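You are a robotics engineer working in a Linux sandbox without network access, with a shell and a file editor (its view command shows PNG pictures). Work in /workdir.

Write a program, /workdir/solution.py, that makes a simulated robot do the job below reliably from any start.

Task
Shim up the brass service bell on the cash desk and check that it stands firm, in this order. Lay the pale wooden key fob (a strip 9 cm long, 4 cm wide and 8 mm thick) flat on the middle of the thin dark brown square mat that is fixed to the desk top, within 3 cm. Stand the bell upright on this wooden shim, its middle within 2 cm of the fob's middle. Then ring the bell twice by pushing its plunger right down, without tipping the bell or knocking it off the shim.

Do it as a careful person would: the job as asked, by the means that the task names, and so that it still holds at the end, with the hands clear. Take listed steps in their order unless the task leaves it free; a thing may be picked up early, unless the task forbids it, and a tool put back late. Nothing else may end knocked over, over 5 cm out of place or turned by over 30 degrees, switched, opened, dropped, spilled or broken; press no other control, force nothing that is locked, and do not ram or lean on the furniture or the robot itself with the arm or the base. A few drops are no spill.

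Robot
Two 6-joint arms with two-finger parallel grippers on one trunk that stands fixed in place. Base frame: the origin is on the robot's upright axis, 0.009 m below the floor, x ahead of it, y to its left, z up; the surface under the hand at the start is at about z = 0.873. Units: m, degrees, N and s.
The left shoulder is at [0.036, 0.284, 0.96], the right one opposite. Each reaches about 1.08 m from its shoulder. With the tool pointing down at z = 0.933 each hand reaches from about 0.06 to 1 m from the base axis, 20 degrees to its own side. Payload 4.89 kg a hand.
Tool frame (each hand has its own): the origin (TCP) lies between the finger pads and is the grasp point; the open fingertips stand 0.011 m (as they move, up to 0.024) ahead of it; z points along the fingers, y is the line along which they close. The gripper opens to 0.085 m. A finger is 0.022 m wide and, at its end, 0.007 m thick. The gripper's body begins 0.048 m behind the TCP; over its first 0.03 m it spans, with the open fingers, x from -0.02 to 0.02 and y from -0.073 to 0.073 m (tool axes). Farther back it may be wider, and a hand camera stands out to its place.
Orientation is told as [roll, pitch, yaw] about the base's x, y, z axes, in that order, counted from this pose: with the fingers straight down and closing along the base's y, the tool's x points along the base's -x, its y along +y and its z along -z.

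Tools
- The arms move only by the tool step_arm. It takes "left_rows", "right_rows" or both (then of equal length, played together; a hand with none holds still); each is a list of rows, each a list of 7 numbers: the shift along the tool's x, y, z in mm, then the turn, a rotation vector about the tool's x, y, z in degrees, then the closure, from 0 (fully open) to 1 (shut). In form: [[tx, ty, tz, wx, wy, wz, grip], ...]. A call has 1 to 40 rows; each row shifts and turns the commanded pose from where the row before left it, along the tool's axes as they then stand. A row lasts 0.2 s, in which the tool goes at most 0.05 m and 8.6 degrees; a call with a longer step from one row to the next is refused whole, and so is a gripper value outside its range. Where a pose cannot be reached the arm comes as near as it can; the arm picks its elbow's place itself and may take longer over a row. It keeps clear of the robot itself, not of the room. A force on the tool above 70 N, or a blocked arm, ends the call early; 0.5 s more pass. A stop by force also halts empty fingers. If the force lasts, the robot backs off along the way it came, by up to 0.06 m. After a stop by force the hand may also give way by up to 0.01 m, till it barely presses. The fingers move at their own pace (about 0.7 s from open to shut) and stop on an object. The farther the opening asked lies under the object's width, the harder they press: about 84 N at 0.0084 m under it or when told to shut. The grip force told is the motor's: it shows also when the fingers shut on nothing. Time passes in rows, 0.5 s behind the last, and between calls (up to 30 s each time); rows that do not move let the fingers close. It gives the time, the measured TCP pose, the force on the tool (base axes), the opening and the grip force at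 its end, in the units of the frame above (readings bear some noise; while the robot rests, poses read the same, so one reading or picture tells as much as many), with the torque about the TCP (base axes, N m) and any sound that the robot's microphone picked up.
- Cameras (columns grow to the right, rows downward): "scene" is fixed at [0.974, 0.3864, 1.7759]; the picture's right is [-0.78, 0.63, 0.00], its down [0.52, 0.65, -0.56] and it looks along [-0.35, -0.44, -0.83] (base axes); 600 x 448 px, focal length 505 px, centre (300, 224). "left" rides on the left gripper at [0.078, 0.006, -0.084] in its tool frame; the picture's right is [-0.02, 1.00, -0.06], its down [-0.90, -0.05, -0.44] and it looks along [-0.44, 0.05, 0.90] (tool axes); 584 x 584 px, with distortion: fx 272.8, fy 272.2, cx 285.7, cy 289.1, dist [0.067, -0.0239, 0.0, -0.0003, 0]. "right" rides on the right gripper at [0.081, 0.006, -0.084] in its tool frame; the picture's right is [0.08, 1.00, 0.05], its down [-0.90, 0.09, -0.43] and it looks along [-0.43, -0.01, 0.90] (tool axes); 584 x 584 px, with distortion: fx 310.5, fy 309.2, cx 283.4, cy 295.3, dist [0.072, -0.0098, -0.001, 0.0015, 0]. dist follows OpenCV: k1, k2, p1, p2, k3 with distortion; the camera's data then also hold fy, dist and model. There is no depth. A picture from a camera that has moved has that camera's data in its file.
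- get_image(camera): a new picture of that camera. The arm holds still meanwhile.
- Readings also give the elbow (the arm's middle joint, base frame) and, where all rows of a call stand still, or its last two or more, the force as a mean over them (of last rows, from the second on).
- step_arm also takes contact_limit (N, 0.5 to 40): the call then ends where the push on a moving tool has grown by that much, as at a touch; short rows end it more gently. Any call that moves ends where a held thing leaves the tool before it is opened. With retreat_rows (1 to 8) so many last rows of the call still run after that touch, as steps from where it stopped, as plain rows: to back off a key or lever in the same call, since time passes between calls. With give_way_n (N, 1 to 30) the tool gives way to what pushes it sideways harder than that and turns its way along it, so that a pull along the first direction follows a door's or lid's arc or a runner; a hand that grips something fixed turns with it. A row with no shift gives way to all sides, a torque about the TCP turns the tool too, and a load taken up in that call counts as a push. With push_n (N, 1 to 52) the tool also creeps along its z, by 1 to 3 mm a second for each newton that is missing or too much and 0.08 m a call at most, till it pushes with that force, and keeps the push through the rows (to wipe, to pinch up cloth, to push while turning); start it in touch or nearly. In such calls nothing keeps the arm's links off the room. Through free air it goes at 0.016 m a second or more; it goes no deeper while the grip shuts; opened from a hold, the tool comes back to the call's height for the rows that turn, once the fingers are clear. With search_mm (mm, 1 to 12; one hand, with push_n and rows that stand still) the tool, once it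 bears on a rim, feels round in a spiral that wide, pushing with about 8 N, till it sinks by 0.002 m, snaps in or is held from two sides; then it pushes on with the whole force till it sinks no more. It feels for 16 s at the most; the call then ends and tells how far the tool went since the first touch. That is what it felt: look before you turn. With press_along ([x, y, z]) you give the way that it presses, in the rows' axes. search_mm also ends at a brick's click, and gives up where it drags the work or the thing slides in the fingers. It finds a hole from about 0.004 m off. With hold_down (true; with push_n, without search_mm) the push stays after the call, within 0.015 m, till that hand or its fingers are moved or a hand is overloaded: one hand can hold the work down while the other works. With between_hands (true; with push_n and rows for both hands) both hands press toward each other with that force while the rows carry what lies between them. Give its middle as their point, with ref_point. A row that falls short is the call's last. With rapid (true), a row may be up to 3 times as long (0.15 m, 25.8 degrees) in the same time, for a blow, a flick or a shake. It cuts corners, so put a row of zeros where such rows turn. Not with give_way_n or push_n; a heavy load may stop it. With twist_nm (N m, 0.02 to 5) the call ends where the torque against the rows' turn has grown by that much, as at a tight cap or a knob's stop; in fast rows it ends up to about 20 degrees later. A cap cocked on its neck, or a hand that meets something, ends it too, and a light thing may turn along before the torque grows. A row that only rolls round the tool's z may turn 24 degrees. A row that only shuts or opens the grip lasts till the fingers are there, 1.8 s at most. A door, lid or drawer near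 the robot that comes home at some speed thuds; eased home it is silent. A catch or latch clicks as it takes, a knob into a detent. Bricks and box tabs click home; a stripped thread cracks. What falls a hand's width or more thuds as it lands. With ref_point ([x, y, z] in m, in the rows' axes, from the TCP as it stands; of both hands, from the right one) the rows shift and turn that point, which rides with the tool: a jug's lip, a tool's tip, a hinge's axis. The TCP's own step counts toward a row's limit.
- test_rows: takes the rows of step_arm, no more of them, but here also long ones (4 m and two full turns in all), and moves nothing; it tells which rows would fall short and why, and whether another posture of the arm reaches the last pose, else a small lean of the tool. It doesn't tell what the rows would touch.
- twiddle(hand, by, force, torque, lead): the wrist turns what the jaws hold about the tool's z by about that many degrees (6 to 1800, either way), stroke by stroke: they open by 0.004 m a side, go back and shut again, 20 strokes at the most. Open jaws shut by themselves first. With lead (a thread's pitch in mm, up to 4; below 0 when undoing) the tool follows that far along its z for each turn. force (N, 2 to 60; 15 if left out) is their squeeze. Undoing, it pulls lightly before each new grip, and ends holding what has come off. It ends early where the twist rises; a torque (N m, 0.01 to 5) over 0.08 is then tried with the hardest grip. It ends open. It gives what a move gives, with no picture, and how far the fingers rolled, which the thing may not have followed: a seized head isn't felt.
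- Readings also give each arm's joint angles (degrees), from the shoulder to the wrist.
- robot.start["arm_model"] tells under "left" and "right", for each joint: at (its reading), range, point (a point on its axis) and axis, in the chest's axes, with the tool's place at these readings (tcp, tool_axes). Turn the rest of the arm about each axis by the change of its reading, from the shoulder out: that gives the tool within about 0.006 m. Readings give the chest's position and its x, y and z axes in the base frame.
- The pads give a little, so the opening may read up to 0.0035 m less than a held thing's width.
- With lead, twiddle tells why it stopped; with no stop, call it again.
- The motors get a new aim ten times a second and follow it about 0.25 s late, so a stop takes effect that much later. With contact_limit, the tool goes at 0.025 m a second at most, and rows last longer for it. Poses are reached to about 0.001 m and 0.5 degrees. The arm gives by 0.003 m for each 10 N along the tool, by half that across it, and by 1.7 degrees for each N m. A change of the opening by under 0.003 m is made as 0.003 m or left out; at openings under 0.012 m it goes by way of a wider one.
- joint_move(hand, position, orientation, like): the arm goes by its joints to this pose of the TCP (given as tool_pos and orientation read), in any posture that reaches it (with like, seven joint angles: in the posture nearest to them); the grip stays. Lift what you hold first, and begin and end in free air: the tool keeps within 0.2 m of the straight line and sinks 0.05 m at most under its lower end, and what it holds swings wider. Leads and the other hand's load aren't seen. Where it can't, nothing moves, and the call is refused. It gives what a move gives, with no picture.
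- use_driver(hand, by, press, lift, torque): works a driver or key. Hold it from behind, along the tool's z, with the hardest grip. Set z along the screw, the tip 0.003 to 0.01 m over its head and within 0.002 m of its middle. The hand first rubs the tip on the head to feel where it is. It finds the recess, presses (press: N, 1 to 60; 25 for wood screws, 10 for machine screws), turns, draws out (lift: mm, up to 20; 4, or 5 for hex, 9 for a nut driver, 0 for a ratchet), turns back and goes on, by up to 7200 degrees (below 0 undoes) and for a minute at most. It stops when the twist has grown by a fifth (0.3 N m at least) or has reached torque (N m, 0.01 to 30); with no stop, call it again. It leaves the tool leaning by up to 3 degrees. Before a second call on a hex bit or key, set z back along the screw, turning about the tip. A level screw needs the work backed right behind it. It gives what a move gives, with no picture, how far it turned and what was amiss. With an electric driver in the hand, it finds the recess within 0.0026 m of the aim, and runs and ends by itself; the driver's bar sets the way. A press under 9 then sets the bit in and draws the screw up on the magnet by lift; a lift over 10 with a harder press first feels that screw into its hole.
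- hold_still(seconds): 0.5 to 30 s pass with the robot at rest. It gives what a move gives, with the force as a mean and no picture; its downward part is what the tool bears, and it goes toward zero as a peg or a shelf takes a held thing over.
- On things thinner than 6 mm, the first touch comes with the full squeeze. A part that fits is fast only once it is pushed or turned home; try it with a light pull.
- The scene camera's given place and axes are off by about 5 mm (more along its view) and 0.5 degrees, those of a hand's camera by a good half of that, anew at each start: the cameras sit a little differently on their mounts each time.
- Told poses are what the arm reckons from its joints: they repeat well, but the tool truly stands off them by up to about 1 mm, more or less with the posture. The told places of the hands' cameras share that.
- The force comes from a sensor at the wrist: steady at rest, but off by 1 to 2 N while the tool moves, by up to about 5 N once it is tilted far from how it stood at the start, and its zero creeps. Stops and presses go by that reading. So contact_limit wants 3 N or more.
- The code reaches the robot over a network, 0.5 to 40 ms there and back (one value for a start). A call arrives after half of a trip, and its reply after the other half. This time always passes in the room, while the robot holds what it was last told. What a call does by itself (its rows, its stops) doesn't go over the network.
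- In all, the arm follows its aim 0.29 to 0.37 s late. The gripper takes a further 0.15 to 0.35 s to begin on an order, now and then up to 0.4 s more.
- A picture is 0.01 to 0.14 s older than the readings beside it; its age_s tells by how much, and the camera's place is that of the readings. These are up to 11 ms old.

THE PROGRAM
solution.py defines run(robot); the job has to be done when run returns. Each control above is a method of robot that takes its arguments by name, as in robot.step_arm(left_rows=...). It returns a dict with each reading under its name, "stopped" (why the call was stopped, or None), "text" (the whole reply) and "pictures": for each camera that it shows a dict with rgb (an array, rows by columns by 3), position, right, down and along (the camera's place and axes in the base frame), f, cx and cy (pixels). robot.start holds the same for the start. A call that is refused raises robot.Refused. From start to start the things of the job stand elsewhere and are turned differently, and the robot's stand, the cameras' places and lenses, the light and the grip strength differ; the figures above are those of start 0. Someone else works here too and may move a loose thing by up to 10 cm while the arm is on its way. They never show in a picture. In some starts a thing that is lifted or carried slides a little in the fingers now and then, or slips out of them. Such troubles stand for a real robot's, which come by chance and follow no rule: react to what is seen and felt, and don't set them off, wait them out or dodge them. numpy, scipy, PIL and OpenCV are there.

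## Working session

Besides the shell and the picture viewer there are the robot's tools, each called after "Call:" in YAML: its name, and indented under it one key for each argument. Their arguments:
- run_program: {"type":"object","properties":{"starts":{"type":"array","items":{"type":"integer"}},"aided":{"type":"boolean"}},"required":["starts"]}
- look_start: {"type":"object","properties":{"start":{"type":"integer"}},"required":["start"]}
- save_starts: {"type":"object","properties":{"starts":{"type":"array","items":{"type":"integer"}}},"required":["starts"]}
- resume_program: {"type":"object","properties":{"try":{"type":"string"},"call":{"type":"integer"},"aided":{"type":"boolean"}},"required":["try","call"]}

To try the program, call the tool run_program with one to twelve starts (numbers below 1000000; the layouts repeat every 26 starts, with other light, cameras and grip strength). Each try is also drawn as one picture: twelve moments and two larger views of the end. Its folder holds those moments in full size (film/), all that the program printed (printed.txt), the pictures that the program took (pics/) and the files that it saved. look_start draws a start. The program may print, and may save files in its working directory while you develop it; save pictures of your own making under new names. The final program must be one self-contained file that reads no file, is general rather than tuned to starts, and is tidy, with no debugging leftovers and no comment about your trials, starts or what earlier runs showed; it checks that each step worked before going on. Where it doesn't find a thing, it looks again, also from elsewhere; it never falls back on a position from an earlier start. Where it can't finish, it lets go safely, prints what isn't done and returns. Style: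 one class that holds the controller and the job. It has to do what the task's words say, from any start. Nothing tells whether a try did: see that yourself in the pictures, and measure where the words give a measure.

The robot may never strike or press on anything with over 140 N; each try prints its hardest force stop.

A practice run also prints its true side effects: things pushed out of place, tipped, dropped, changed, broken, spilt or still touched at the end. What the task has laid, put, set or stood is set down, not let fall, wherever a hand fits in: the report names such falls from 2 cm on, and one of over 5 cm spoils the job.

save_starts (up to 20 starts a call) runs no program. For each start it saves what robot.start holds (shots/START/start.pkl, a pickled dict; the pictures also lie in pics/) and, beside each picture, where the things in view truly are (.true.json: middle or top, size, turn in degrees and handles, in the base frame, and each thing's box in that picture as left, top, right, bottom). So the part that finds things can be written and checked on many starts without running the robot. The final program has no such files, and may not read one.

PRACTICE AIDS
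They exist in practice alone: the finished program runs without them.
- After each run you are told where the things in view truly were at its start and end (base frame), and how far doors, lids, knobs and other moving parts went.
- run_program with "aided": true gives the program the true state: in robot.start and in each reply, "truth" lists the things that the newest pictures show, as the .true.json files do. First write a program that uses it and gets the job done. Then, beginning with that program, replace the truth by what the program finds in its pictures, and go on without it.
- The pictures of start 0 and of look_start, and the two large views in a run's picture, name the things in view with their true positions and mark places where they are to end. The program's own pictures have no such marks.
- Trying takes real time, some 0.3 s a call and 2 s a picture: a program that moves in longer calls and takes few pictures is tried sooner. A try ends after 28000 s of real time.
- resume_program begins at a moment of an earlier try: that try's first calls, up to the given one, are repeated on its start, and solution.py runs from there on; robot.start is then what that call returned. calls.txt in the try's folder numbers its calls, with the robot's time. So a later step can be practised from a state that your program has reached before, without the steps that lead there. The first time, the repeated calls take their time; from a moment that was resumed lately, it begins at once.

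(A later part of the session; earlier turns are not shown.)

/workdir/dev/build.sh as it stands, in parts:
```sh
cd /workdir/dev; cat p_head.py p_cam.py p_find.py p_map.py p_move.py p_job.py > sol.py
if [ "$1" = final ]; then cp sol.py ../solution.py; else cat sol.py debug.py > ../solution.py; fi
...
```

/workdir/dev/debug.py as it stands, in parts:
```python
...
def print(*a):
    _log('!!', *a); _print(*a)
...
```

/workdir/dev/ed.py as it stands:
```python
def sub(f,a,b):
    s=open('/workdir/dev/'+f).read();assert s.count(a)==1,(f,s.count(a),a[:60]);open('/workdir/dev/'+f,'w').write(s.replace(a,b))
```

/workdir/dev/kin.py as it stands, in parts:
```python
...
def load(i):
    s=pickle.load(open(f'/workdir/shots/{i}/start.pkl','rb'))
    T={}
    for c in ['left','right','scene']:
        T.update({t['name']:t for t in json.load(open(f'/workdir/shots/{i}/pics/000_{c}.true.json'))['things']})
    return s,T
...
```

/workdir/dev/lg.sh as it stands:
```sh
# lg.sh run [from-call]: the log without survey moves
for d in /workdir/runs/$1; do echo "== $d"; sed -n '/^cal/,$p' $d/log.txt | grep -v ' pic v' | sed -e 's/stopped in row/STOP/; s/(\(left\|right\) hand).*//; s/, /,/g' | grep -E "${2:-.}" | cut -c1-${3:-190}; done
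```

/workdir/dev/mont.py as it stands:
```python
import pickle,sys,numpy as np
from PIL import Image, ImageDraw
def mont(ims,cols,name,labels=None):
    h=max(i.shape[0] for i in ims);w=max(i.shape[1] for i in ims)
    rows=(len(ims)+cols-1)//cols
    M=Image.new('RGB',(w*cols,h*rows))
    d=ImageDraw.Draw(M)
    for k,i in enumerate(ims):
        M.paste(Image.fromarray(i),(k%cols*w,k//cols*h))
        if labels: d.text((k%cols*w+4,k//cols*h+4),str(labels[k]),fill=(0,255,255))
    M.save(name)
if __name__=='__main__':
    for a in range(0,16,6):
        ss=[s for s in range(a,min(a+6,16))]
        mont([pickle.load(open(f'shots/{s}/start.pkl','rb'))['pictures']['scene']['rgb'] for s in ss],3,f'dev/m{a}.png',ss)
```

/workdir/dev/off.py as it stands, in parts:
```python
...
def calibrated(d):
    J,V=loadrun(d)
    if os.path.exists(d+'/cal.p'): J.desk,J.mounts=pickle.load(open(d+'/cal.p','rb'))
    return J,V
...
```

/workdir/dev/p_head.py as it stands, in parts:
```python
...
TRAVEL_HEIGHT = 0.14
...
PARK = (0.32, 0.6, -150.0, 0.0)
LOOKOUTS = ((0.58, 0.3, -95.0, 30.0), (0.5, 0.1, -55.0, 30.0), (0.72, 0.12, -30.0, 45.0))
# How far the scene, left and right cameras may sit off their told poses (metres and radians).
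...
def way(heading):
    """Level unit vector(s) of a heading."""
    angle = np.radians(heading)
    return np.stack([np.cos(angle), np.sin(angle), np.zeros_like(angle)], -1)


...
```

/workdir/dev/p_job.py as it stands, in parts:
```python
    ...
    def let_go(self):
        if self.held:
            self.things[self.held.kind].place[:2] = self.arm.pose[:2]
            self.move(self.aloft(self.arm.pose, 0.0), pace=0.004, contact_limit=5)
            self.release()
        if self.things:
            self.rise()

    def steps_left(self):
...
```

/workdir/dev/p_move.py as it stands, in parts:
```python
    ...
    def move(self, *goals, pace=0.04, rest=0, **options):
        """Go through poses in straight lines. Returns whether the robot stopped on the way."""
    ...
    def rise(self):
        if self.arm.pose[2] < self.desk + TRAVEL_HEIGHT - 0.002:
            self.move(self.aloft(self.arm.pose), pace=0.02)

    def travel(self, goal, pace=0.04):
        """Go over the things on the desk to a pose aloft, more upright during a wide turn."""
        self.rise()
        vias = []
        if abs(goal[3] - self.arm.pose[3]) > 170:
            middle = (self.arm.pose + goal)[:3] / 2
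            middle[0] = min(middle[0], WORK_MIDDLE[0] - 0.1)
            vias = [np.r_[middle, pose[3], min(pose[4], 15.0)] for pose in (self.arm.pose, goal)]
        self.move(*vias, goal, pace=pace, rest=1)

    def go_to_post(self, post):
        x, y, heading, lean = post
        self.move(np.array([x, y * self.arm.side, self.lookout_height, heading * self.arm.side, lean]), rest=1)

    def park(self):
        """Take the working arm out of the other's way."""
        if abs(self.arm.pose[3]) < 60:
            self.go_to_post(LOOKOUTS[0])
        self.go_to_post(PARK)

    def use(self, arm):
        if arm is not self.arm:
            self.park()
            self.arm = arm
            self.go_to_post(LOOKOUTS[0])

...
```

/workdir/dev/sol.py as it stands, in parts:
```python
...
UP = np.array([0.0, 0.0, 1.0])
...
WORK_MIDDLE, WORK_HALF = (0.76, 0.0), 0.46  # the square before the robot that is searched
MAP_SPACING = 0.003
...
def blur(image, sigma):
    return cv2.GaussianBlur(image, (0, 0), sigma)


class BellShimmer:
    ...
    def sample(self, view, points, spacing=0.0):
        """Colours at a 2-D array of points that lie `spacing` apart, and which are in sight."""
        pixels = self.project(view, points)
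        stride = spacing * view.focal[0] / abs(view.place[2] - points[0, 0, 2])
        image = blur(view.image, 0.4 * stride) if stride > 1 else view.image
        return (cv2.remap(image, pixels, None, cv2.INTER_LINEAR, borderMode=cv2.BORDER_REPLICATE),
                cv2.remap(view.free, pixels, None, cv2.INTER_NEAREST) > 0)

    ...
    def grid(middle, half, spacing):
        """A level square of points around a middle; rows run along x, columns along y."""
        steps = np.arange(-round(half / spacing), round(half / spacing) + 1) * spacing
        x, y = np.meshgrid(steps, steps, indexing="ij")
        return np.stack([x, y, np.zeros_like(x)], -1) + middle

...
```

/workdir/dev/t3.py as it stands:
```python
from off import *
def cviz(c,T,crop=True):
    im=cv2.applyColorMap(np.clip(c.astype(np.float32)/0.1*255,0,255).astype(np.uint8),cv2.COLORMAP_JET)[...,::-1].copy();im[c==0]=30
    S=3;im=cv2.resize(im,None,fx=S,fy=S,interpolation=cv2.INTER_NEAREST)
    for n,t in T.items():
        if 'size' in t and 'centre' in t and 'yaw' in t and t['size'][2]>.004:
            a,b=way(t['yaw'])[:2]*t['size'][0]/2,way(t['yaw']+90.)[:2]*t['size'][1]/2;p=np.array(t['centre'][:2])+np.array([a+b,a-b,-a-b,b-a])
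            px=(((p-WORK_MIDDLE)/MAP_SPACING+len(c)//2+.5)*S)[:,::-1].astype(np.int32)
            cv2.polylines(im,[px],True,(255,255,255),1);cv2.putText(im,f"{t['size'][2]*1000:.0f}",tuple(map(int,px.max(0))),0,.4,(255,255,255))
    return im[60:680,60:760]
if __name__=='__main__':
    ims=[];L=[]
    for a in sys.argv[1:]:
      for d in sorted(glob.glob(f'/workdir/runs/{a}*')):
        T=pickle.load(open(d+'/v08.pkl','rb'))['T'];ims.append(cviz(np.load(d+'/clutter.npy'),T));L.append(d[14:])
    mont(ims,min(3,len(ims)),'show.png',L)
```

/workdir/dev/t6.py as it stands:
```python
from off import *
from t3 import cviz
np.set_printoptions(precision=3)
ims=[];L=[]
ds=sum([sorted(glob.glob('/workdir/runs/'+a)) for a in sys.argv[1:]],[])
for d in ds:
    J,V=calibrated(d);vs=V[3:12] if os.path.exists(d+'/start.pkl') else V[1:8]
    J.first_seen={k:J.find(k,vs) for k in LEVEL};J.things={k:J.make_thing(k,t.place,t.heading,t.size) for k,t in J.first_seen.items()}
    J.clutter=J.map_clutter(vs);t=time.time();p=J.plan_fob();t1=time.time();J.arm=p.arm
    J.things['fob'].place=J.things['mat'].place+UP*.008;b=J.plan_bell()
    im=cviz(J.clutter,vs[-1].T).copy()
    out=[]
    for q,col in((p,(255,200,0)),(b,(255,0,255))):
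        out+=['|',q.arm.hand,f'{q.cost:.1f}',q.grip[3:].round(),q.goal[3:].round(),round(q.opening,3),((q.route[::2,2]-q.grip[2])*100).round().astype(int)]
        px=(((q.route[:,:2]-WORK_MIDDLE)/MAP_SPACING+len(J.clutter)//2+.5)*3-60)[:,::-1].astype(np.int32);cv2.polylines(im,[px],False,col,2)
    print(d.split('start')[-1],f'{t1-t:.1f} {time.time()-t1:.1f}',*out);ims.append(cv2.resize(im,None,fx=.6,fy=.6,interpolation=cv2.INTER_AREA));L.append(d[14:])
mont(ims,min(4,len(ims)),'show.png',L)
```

View /workdir/dev/show.png

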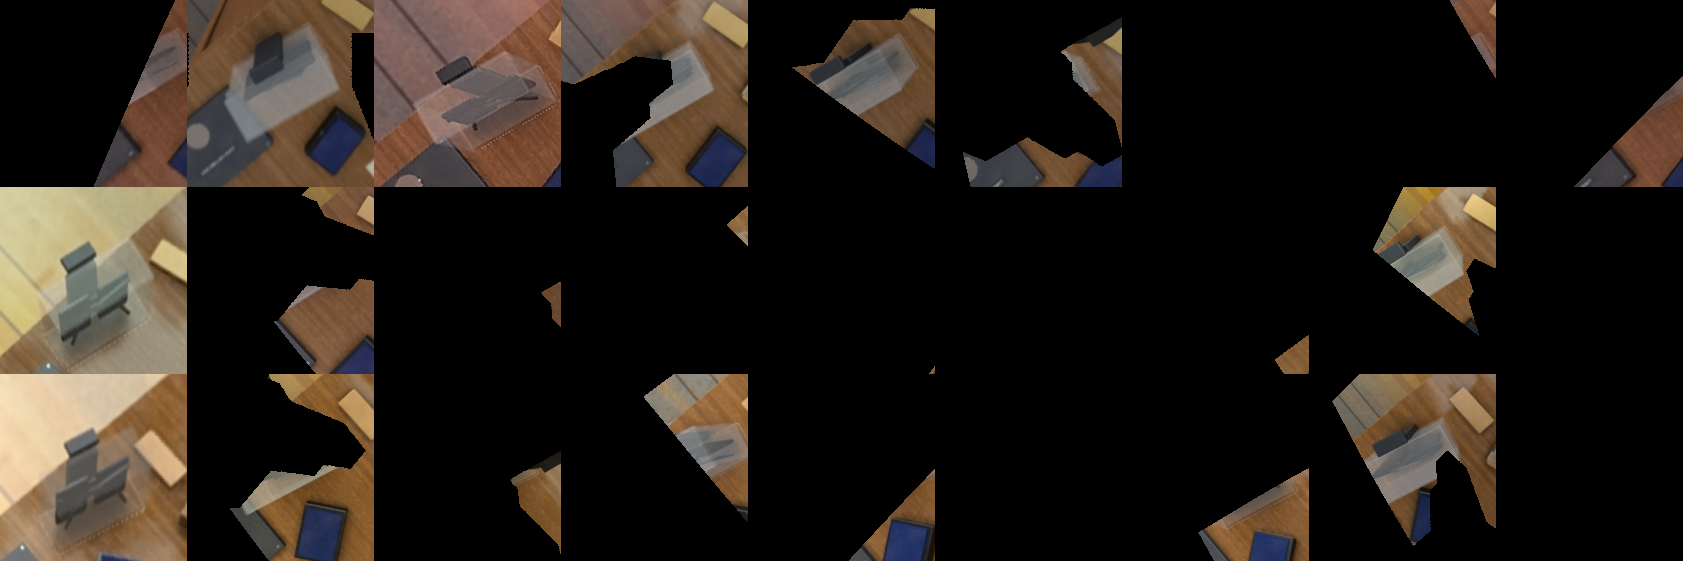

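```bash
cd /workdir/dev; python3 - <<'E'
from ed import sub
sub('p_head.py','''LOOKOUTS = ((0.58, 0.3, -95.0, 30.0), (0.5, 0.1, -55.0, 30.0), (0.72, 0.12, -30.0, 45.0))''','''LOOKOUTS = ((0.58, 0.3, -95.0, 30.0), (0.5, 0.1, -55.0, 30.0), (0.54, -0.15, -62.0, 30.0),
            (0.69, -0.1, -80.0, 32.0), (0.72, 0.12, -30.0, 45.0))''')
sub('p_move.py','''        if self.arm.pose[2] < self.desk + TRAVEL_HEIGHT - 0.002:''','''        if self.things and self.arm.pose[2] < self.desk + TRAVEL_HEIGHT - 0.002:''')
sub('p_move.py','''        self.move(np.array([x, y * self.arm.side, self.lookout_height, heading * self.arm.side, lean]), rest=1)

    def park(self):
        """Take the working arm out of the other's way."""
        if abs(self.arm.pose[3]) < 60:
            self.go_to_post(LOOKOUTS[0])
        self.go_to_post(PARK)

    def use(self, arm):
        if arm is not self.arm:
            self.park()
            self.arm = arm
''','''        self.travel(np.array([x, y * self.arm.side, self.lookout_height, heading * self.arm.side, lean]))

    def use(self, arm):
        """Bring an arm to work, with the other one parked out of its way."""
        if arm is not self.arm:
            self.go_to_post(LOOKOUTS[0])
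            self.go_to_post(PARK)
            self.arm = arm
''')
sub('p_job.py','''            self.park()
''','''            self.go_to_post(PARK)
''')
sub('p_job.py','''        if self.things:
            self.rise()
''','''        self.rise()
''')
E
sed -i 's/V\[3:12\]/V[3:16]/' t6.py; sed -i 's/v08.pkl/v12.pkl/' t3.py; sh build.sh
```

```text
(no output)
```

Call:
run_program:
  starts: [0,3,12,13,8,15]
  aided: true

```text
start 0: the program ran to its end; ended at 241 s after 127 calls; force stops 0; side effects: none; picture: runs/008_start0/film.png
truly, at the start (base frame, m): wooden key fob middle [0.562, -0.218, 0.877], turned 36.0 degrees; label deactivator pad top [0.95, 0.029, 0.875], turned -48.0 degrees; service bell middle [0.751, -0.049, 0.894], turned -60.0 degrees; service bell plunger middle [0.751, -0.049, 0.921], slid to -0.0 (shut 0.0, open 0.003); near desk security case lid middle [0.668, -0.32, 0.93], turned to -0.0 degrees (shut 0.0, open 105.0); security case middle [0.668, -0.32, 0.9], turned -63.0 degrees; sunglasses middle [0.675, -0.316, 0.897], turned -63.0 degrees; gift card middle [0.493, -0.158, 0.874], turned 53.0 degrees; surf wax box middle [0.634, 0.052, 0.885], turned 47.0 degrees; bearing box middle [0.559, -0.106, 0.884], turned 56.0 degrees; rubber stamp middle [0.717, -0.138, 0.91], turned -56.0 degrees; sunblock tin middle [0.737, 0.119, 0.885], turned -176.0 degrees; ink pad middle [0.816, -0.226, 0.879], turned -42.0 degrees; bank card middle [0.809, 0.214, 0.874], turned 65.0 degrees
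truly, at the end (base frame, m): wooden key fob middle [0.946, 0.026, 0.879], turned 39.0 degrees; label deactivator pad top [0.95, 0.029, 0.875], turned -48.0 degrees; service bell middle [0.946, 0.026, 0.903], turned 1.0 degrees; service bell plunger middle [0.946, 0.026, 0.931], slid to -0.0 (shut 0.0, open 0.003); sunblock tin middle [0.737, 0.119, 0.885], turned -176.0 degrees; bank card middle [0.809, 0.214, 0.874], turned 65.0 degrees; surf wax box middle [0.634, 0.052, 0.885], turned 47.0 degrees
truly, parts that move: service bell plunger slides from 0 (shut) to 3 (open) mm: -0 at the start, -0 to 2.8 on the way, -0 at the end; near desk security case lid turns from 0 (shut) to 105 (open) degrees: -0 at the start, -0 to -0 on the way, -0 at the end
Trouble: the fob slipped out of the fingers.
Trouble: the fob slipped out of the fingers.
Done: the bell is shimmed and has rung twice.

start 3: the program ran to its end; ended at 187 s after 99 calls; force stops 0; side effects: none; picture: runs/008_start3/film.png
truly, at the start (base frame, m): wooden key fob middle [0.582, -0.211, 0.862], turned 42.0 degrees; label deactivator pad top [0.971, 0.018, 0.86], turned -50.0 degrees; service bell middle [0.791, -0.066, 0.879], turned -31.0 degrees; service bell plunger middle [0.791, -0.066, 0.906], slid to -0.0 (shut 0.0, open 0.003); near desk security case lid middle [0.653, -0.316, 0.915], turned to -0.0 degrees (shut 0.0, open 105.0); sunglasses middle [0.659, -0.313, 0.884], turned -62.0 degrees; security case middle [0.653, -0.316, 0.885], turned -62.0 degrees; rubber stamp middle [0.657, -0.159, 0.895], turned -32.0 degrees; bearing box middle [0.585, -0.091, 0.869], turned 66.0 degrees; gift card middle [0.449, -0.081, 0.859], turned 59.0 degrees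; surf wax box middle [0.627, 0.062, 0.887], turned 49.0 degrees; sunblock tin middle [0.747, 0.125, 0.87], turned 82.0 degrees; ink pad middle [0.776, -0.279, 0.865], turned -12.0 degrees; bank card middle [0.808, 0.199, 0.859], turned 27.0 degrees
truly, at the end (base frame, m): wooden key fob middle [0.968, 0.02, 0.864], turned 144.0 degrees; label deactivator pad top [0.971, 0.018, 0.86], turned -50.0 degrees; service bell middle [0.969, 0.02, 0.888], turned -31.0 degrees; service bell plunger middle [0.969, 0.02, 0.915], slid to -0.0 (shut 0.0, open 0.003); surf wax box middle [0.627, 0.062, 0.887], turned 49.0 degrees; sunblock tin middle [0.747, 0.125, 0.87], turned 82.0 degrees; bank card middle [0.808, 0.199, 0.859], turned 27.0 degrees
truly, parts that move: service bell plunger slides from 0 (shut) to 3 (open) mm: -0 at the start, -0 to 2.8 on the way, -0 at the end; near desk security case lid turns from 0 (shut) to 105 (open) degrees: -0 at the start, -0 to -0 on the way, -0 at the end; near desk top drawer slides from 0 (shut) to 372 (open) mm: 27.9 at the start, 27.9 to 27.9 on the way, 27.9 at the end
Trouble: the fob is not where it was.
Done: the bell is shimmed and has rung twice.

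start 12: the program ran to its end; ended at 163 s after 87 calls; force stops 0; side effects: none; picture: runs/008_start12/film.png
truly, at the start (base frame, m): wooden key fob middle [0.569, -0.238, 0.887], turned 58.0 degrees; label deactivator pad top [0.969, 0.027, 0.885], turned -47.0 degrees; service bell middle [0.792, -0.053, 0.904], turned -66.0 degrees; service bell plunger middle [0.792, -0.053, 0.932], slid to -0.0 (shut 0.0, open 0.003); near desk security case lid middle [0.654, -0.368, 0.941], turned to -0.0 degrees (shut 0.0, open 105.0); sunglasses middle [0.661, -0.363, 0.907], turned -58.0 degrees; security case middle [0.654, -0.368, 0.911], turned -58.0 degrees; surf wax box middle [0.615, 0.059, 0.895], turned 62.0 degrees; sunblock tin middle [0.732, 0.101, 0.895], turned -24.0 degrees; rubber stamp middle [0.66, -0.134, 0.921], turned -61.0 degrees; ink pad middle [0.82, -0.276, 0.89], turned -44.0 degrees; bank card middle [0.759, 0.193, 0.883], turned 36.0 degrees; bearing box middle [0.627, -0.049, 0.894], turned 16.0 degrees; gift card middle [0.45, -0.089, 0.883], turned -7.0 degrees
truly, at the end (base frame, m): wooden key fob middle [0.968, 0.027, 0.889], turned 144.0 degrees; label deactivator pad top [0.969, 0.027, 0.885], turned -47.0 degrees; service bell middle [0.969, 0.027, 0.914], turned -66.0 degrees; service bell plunger middle [0.969, 0.027, 0.942], slid to -0.0 (shut 0.0, open 0.003); bank card middle [0.759, 0.193, 0.883], turned 36.0 degrees; surf wax box middle [0.615, 0.059, 0.895], turned 62.0 degrees; sunblock tin middle [0.732, 0.101, 0.895], turned -24.0 degrees
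truly, parts that move: service bell plunger slides from 0 (shut) to 3 (open) mm: -0 at the start, -0 to 2.9 on the way, -0 at the end; near desk security case lid turns from 0 (shut) to 105 (open) degrees: -0 at the start, -0 to -0 on the way, -0 at the end
Done: the bell is shimmed and has rung twice.

start 13: the program ran to its end; ended at 237 s after 127 calls; force stops 0; side effects: ink pad was pushed out of place; picture: runs/008_start13/film.png
truly, at the start (base frame, m): wooden key fob middle [0.515, -0.006, 0.977], turned 11.0 degrees; label deactivator pad top [1.036, -0.052, 0.974], turned -86.0 degrees; service bell middle [0.816, 0.015, 0.996], turned -66.0 degrees; service bell plunger middle [0.816, 0.015, 1.027], slid to -0.0 (shut 0.0, open 0.003); near desk security case lid middle [0.499, -0.178, 1.037], turned to -0.0 degrees (shut 0.0, open 105.0); sunglasses middle [0.507, -0.176, 1.001], turned -81.0 degrees; security case middle [0.499, -0.178, 1.003], turned -81.0 degrees; gift card middle [0.493, 0.17, 0.973], turned 42.0 degrees; bearing box middle [0.595, 0.118, 0.985], turned -50.0 degrees; rubber stamp middle [0.619, 0.004, 1.014], turned -112.0 degrees; ink pad middle [0.65, -0.172, 0.979], turned -80.0 degrees
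truly, at the end (base frame, m): wooden key fob middle [1.033, -0.05, 0.979], turned -155.0 degrees; label deactivator pad top [1.036, -0.052, 0.974], turned -86.0 degrees; service bell middle [1.034, -0.049, 1.007], turned -107.0 degrees; service bell plunger middle [1.034, -0.049, 1.038], slid to -0.0 (shut 0.0, open 0.003); near desk security case lid middle [0.499, -0.178, 1.037], turned to -0.0 degrees (shut 0.0, open 105.0); sunglasses middle [0.507, -0.176, 1.001], turned -81.0 degrees; security case middle [0.499, -0.178, 1.003], turned -81.0 degrees; ink pad middle [0.744, -0.181, 0.979], turned -91.0 degrees; rubber stamp middle [0.619, 0.004, 1.014], turned -112.0 degrees; loyalty card middle [0.833, -0.121, 0.973], turned 5.0 degrees
truly, parts that move: service bell plunger slides from 0 (shut) to 3 (open) mm: -0 at the start, -0 to 3.2 on the way, -0 at the end; near desk security case lid turns from 0 (shut) to 105 (open) degrees: -0 at the start, -0 to -0 on the way, -0 at the end
Trouble: the fob slipped out of the fingers.
Trouble: the bell slipped out of the fingers.
Done: the bell is shimmed and has rung twice.

start 8: the program ran to its end; ended at 209 s after 111 calls; force stops 0; side effects: none; picture: runs/008_start8/film.png
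truly, at the start (base frame, m): wooden key fob middle [0.619, -0.171, 0.874], turned 44.0 degrees; label deactivator pad top [0.986, 0.124, 0.872], turned -43.0 degrees; service bell middle [0.815, 0.029, 0.891], turned -47.0 degrees; service bell plunger middle [0.815, 0.029, 0.919], slid to -0.0 (shut 0.0, open 0.003); near desk security case lid middle [0.704, -0.27, 0.928], turned to -0.0 degrees (shut 0.0, open 105.0); sunblock tin middle [0.698, 0.182, 0.882], turned -1.0 degrees; surf wax box middle [0.702, 0.067, 0.911], turned 171.0 degrees; sunglasses middle [0.709, -0.264, 0.896], turned -39.0 degrees; security case middle [0.704, -0.27, 0.898], turned -39.0 degrees; gift card middle [0.477, -0.055, 0.871], turned 18.0 degrees; bearing box middle [0.579, 0.001, 0.882], turned 25.0 degrees; bank card middle [0.832, 0.262, 0.871], turned 65.0 degrees; rubber stamp middle [0.758, -0.039, 0.907], turned -67.0 degrees; ink pad middle [0.835, -0.144, 0.877], turned -91.0 degrees
truly, at the end (base frame, m): wooden key fob middle [0.989, 0.121, 0.876], turned 150.0 degrees; label deactivator pad top [0.986, 0.124, 0.872], turned -43.0 degrees; service bell middle [0.988, 0.122, 0.901], turned 48.0 degrees; service bell plunger middle [0.988, 0.122, 0.928], slid to -0.0 (shut 0.0, open 0.003); sunblock tin middle [0.698, 0.182, 0.882], turned -1.0 degrees; surf wax box middle [0.702, 0.067, 0.911], turned 171.0 degrees; bank card middle [0.832, 0.262, 0.871], turned 65.0 degrees; bearing box middle [0.579, 0.001, 0.882], turned 25.0 degrees
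truly, parts that move: service bell plunger slides from 0 (shut) to 3 (open) mm: -0 at the start, -0 to 2.8 on the way, -0 at the end; near desk security case lid turns from 0 (shut) to 105 (open) degrees: -0 at the start, -0 to -0 on the way, -0 at the end
Trouble: the fingers did not get down beside the fob.
Trouble: the fingers did not get down beside the fob.
Done: the bell is shimmed and has rung twice.

start 15: the program ran to its end; ended at 189 s after 98 calls; force stops 0; side effects: none; picture: runs/008_start15/film.png
truly, at the start (base frame, m): wooden key fob middle [0.539, -0.079, 0.877], turned 43.0 degrees; label deactivator pad top [0.921, 0.185, 0.875], turned -46.0 degrees; service bell middle [0.742, 0.087, 0.894], turned -32.0 degrees; service bell plunger middle [0.742, 0.087, 0.922], slid to -0.0 (shut 0.0, open 0.003); near desk security case lid middle [0.632, -0.176, 0.931], turned to -0.0 degrees (shut 0.0, open 105.0); sunglasses middle [0.639, -0.174, 0.897], turned -76.0 degrees; security case middle [0.632, -0.176, 0.901], turned -76.0 degrees; rubber stamp middle [0.658, -0.05, 0.91], turned -19.0 degrees; sunblock tin middle [0.681, 0.286, 0.884], turned -61.0 degrees; surf wax box middle [0.656, 0.136, 0.912], turned -124.0 degrees; bearing box middle [0.516, 0.054, 0.884], turned -1.0 degrees; gift card middle [0.427, 0.018, 0.873], turned 44.0 degrees; ink pad middle [0.772, -0.082, 0.88], turned -61.0 degrees; bank card middle [0.735, 0.355, 0.873], turned -6.0 degrees
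truly, at the end (base frame, m): wooden key fob middle [0.918, 0.187, 0.879], turned 153.0 degrees; label deactivator pad top [0.921, 0.185, 0.875], turned -46.0 degrees; service bell middle [0.916, 0.187, 0.904], turned 125.0 degrees; service bell plunger middle [0.916, 0.187, 0.932], slid to -0.0 (shut 0.0, open 0.003); sunblock tin middle [0.681, 0.286, 0.884], turned -61.0 degrees; surf wax box middle [0.656, 0.136, 0.912], turned -124.0 degrees; bearing box middle [0.516, 0.054, 0.884], turned -1.0 degrees; gift card middle [0.427, 0.018, 0.873], turned 44.0 degrees
truly, parts that move: service bell plunger slides from 0 (shut) to 3 (open) mm: -0 at the start, -0 to 2.9 on the way, -0 at the end; near desk security case lid turns from 0 (shut) to 105 (open) degrees: -0 at the start, -0 to -0 on the way, -0 at the end
Trouble: the fob has moved.
Done: the bell is shimmed and has rung twice.
```

```bash
cd /workdir/dev; sh lg.sh 008_start13 . 180 | sed -n '5,36p'; grep -c leant ../runs/008*/log.txt; cat > mv.py <<'E'
import pickle,glob,sys,numpy as np
for d in sorted(glob.glob('/workdir/runs/'+sys.argv[1])):
    prev=None
    for f in sorted(glob.glob(d+'/v*.pkl'),key=lambda f:int(f.split('/v')[-1][:-4])):
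        T=pickle.load(open(f,'rb'))['T']
        for n,t in T.items():
            if prev and n in prev and 'centre' in t and not any(w in n for w in('fob','bell','lid','sungl')):
                m=np.linalg.norm(np.array(t['centre'])-prev[n]['centre'])
                if m>.0018: print(d[14:],f[-7:-4],n,round(m*1000),t.get('yaw',0)-prev[n].get('yaw',0))
        prev=T
E
python3 mv.py '008*'; python3 t3.py 008
```

```text
find bell [0.8166 0.0155 0.9727] 0 [42.5] s0.95 n13 [0.01 0.06 1.16 0.39] err [0.6 0.5 0.7]
plan fob right cost 13.3 grip [191.  24.] goal [25. 45.] open 0.063 lift [31 89 73 39 30 31 32 33 35 36 37 38 39 39]
  c29 t70.6 l n13 [0.5805,0.3003,1.2884] [-95.  30.] F [0.0,-0.4,-0.2] w 0.0853 0.0 q [63.7,67.5] ('f',[0.515,-0.006,0.977],0) ('b',[0.816,0.015,0.996],0) -0.0
  c30 t73.6 l n12 [0.3206,0.5995,1.2871] [-150.    0.] F [-0.2,-0.6,0.1] w 0.0853 0.0 q [85.8,-29.8] ('f',[0.515,-0.006,0.977],0) ('b',[0.816,0.015,0.996],0) -0.0
  c31 t76.6 r n12 [0.5799,-0.3007,1.2878] [95. 30.] F [0.2,-0.9,0.0] w 0.0853 0.1 q [63.6,67.7] ('f',[0.515,-0.006,0.977],0) ('b',[0.816,0.015,0.996],0) -0.0
  c32 t80.7 r n17 [0.5118,-0.0052,1.1136] [191.  24.] F [0.2,-0.6,0.2] w 0.0853 0.1 q [55.0,15.1] ('f',[0.515,-0.006,0.977],0) ('b',[0.816,0.015,0.996],0) -0.0
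confirm fob [ 0.5151 -0.0058  0.9807] 10 [94.6 41.5] s1.00 n1 [0.4  0.2  0.02 0.03] err [ 0.1  0.2 -0.3]
  c34 t82.3 r n2 [0.512,-0.0053,1.1136] [191.  24.] F [-0.2,-0.6,0.2] w 0.0632 0.0 q [55.0,15.2] ('f',[0.515,-0.006,0.977],0) ('b',[0.816,0.015,0.996],0) -0.0
  c35 t86.9 r n11 [0.512,-0.0065,1.02] [191.  24.] F [0.5,-0.4,1.3] w 0.0632 0.0 q [68.6,15.1] ('f',[0.515,-0.006,0.977],0) ('b',[0.816,0.015,0.996],0) -0.0
confirm fob [ 0.5149 -0.0063  0.9807] 11 [94.9 42. ] s1.00 n1 [0.41 0.25 0.05 0.04] err [-0.1 -0.3 -0.3]
  c37 t90.8 r n19 [0.5125,-0.0063,0.9935] [191.  24.] F [0.1,-1.0,1.8] w 0.0632 0.1 q [71.9,15.1] ('f',[0.515,-0.006,0.977],0) ('b',[0.816,0.015,0.996],0) -0.0 STOP 16 
  c38 t91.6 r n1 [0.5126,-0.0063,0.9979] [191.  24.] F [0.8,-0.4,-0.3] w 0.0632 0.1 q [71.3,15.4] ('f',[0.515,-0.006,0.977],0) ('b',[0.816,0.015,0.996],0) -0.0
  c39 t93.8 r n2 [0.5125,-0.0063,0.998] [191.  24.] F [0.5,-0.6,-0.6] w 0.0428 68.6 q [71.3,15.4] ('f',[0.515,-0.006,0.977],0) ('b',[0.816,0.015,0.996],0) -0.0
  c40 t94.8 r n2 [0.512,-0.0054,1.0248] [191.  24.] F [0.7,-1.0,0.4] w 0.0428 0.2 q [68.2,15.5] ('f',[0.515,-0.005,1.001],2) ('b',[0.816,0.015,0.996],0) -0.0
  c41 t96.2 r n2 [0.512,-0.0053,1.0248] [191.  24.] F [0.7,-0.9,0.8] w 0.0551 0.0 q [68.2,15.5] ('f',[0.516,-0.005,0.977],0) ('b',[0.816,0.015,0.996],0) -0.0
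!! Trouble: the fob slipped out of the fingers.
  c42 t97.8 r n5 [0.512,-0.0053,1.1127] [191.  24.] F [-0.1,-0.6,0.3] w 0.0551 0.0 q [55.5,15.5] ('f',[0.516,-0.005,0.977],0) ('b',[0.816,0.015,0.996],0) -0.0
  c43 t99.5 r n2 [0.512,-0.0052,1.1127] [191.  24.] F [-0.2,-0.6,0.1] w 0.0853 0.1 q [55.5,15.5] ('f',[0.516,-0.005,0.977],0) ('b',[0.816,0.015,0.996],0) -0.0
  c44 t104.5 r n22 [0.466,-0.1162,1.123] [68. 33.] F [0.5,-0.7,0.0] w 0.0853 0.1 q [115.4,124.4] ('f',[0.516,-0.005,0.977],0) ('b',[0.816,0.015,0.996],0) -0.0
  c46 t105.7 r n3 [0.4972,-0.0422,1.1229] [68. 33.] F [0.1,-1.1,0.0] w 0.0853 0.0 q [108.0,134.0] ('f',[0.516,-0.005,0.977],0) ('b',[0.816,0.015,0.996],0) -0.0
find fob [ 0.5157 -0.0038  0.9797] 7 [95.3 40.8] s1.00 n2 [0.28 0.08 0.01 0.02] err [-0.3  1.2 -1.3]
plan fob right cost 13.1 grip [187.  24.] goal [25. 45.] open 0.063 lift [40 77 77 44 37 39 39 39 39 39 39 39 39 39]
  c48 t112.6 r n22 [0.5127,-0.0037,1.1128] [187.  24.] F [0.0,-0.7,0.8] w 0.0853 0.2 q [55.9,18.2] ('f',[0.516,-0.005,0.977],0) ('b',[0.816,0.015,0.996],0) -0.0
confirm fob [ 0.5152 -0.0044  0.9807] 7 [94.9 41.6] s1.00 n1 [0.4  0.2  0.01 0.03] err [-0.8  0.6 -0.3]
  c50 t114.1 r n2 [0.5128,-0.0038,1.1127] [187.  24.] F [0.6,-0.7,0.8] w 0.0632 0.0 q [55.9,18.2] ('f',[0.516,-0.005,0.977],0) ('b',[0.816,0.015,0.996],0) -0.0
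  c51 t118.7 r n11 [0.5129,-0.0042,1.0185] [187.  24.] F [1.1,-0.8,1.2] w 0.0632 0.0 q [69.4,18.2] ('f',[0.516,-0.005,0.977],0) ('b',[0.816,0.015,0.996],0) -0.0
confirm fob [ 0.5152 -0.0048  0.9807] 7 [95.  42.1] s0.98 n1 [0.41 0.25 0.06 0.04] err [-0.8  0.2 -0.3]
  c53 t122.4 r n18 [0.5131,-0.0055,0.9933] [187.  24.] F [0.3,-0.3,1.3] w 0.0632 0.3 q [72.3,17.8] ('f',[0.516,-0.005,0.977],0) ('b',[0.816,0.015,0.996],0) -0.0 STOP 16 
  c54 t123.2 r n1 [0.5133,-0.0056,0.9975] [187.  24.] F [0.2,-0.3,0.4] w 0.0632 0.0 q [71.5,17.4] ('f',[0.516,-0.005,0.977],0) ('b',[0.816,0.015,0.996],0) -0.0
  c55 t125.8 r n2 [0.5131,-0.0057,0.9979] [187.  24.] F [0.5,-0.6,0.9] w 0.0428 69.0 q [71.4,17.4] ('f',[0.516,-0.005,0.977],0) ('b',[0.816,0.015,0.996],0) -0.0
  c56 t127.1 r n3 [0.513,-0.0046,1.0345] [187.  24.] F [0.3,-0.6,0.1] w 0.0428 59.6 q [66.9,17.4] ('f',[0.516,-0.004,1.013],1) ('b',[0.816,0.015,0.996],0) -0.0
  c57 t135.7 r n40 [0.8815,-0.1257,1.0307] [25. 45.] F [-0.3,-0.2,-1.3] w 0.0428 69.1 q [76.4,167.4] ('f',[0.887,-0.123,1.006],21) ('b',[0.816,0.015,0.996],0) -0.0
../runs/008_start0/log.txt:0
../runs/008_start12/log.txt:0
../runs/008_start13/log.txt:0
../runs/008_start15/log.txt:0
../runs/008_start3/log.txt:0
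../runs/008_start8/log.txt:0
008_start13 v19 ink pad 94 -11.0
008_start13 v19 loyalty card 6 1.0
```

View /workdir/dev/show.png

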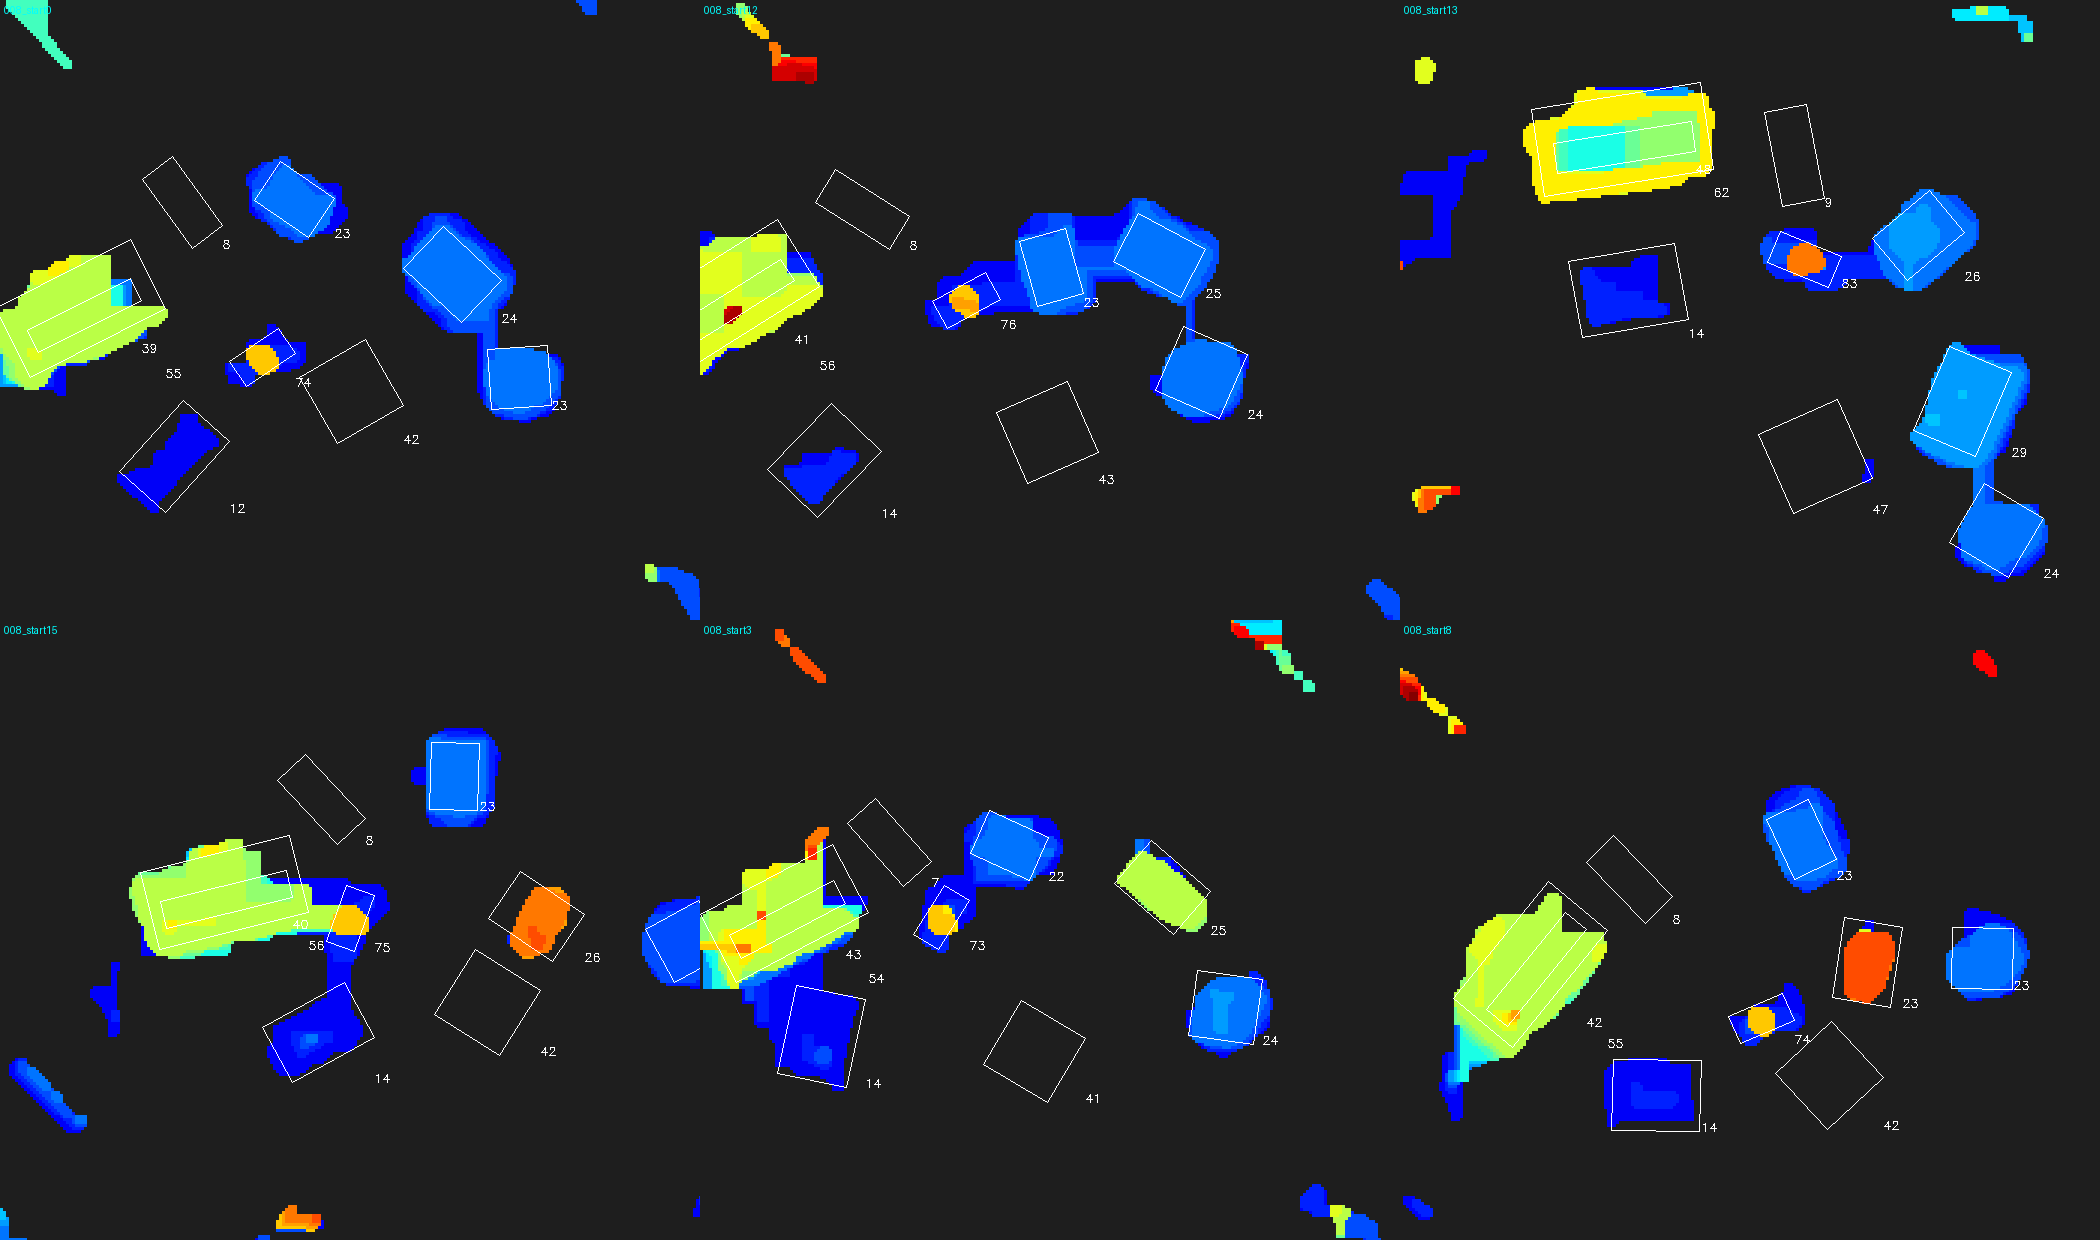

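```bash
cd /workdir/dev; cat > t10.py <<'E'
from off import *
from t3 import cviz
from multiprocessing import Pool
heights = np.arange(-0.008, 0.105, 0.004)
def vol(J,views,sc,fl,hp,sm):
    points = J.grid([*WORK_MIDDLE, J.desk], WORK_HALF, MAP_SPACING);agreement=[]
    for height in heights:
        total = energy = count = 0
        for view in views:
            colours, seen = J.sample(view, points + UP * height, MAP_SPACING)
            seen = ndimage.binary_erosion(seen, iterations=2)
            pattern = np.tanh((colours - blur(colours, hp)) / sc) * seen[..., None]
            total, energy, count = total + pattern, energy + (pattern ** 2).sum(2), count + seen
        shared = blur((total ** 2).sum(2) - energy, sm) * (count > 2)
        agreement.append(shared / blur((count - 1) * (energy + fl * count) + 0.3, sm))
    return np.array(agreement)
def f(d):
    J,V=calibrated(d);vs=V[3:16];T=vs[-1].T;c=T['security case'];k=int(round((c['size'][2]+.003+.008)/.004))
    out=[]
    for i,par in enumerate([(.15,.02,2.,1.5),(.05,.05,1.2,1.5)]):
        A=vol(J,vs,*par);np.save(f'/tmp/A{i}_{d[14:]}.npy',A.astype(np.float16))
        r,cc=((np.array(c['centre'][:2])-WORK_MIDDLE)/MAP_SPACING+A.shape[1]//2+[-5,20]).astype(int)
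        for a in (A[k-1:k+2].max(0),A[1:5].max(0))[:2-i]:
            out.append(cv2.resize(cv2.applyColorMap(np.clip(a[r-45:r+45,max(cc-45,0):cc+45]*350,0,255).astype(np.uint8),cv2.COLORMAP_JET)[...,::-1],None,fx=3,fy=3,interpolation=0))
    return out
if __name__=='__main__':
    R=Pool(3).map(f,sorted(glob.glob('/workdir/runs/008*')))
    mont([r[i] for i in range(3) for r in R],6,'show.png')
E
nproc; python3 t10.py
```

```text
2
```

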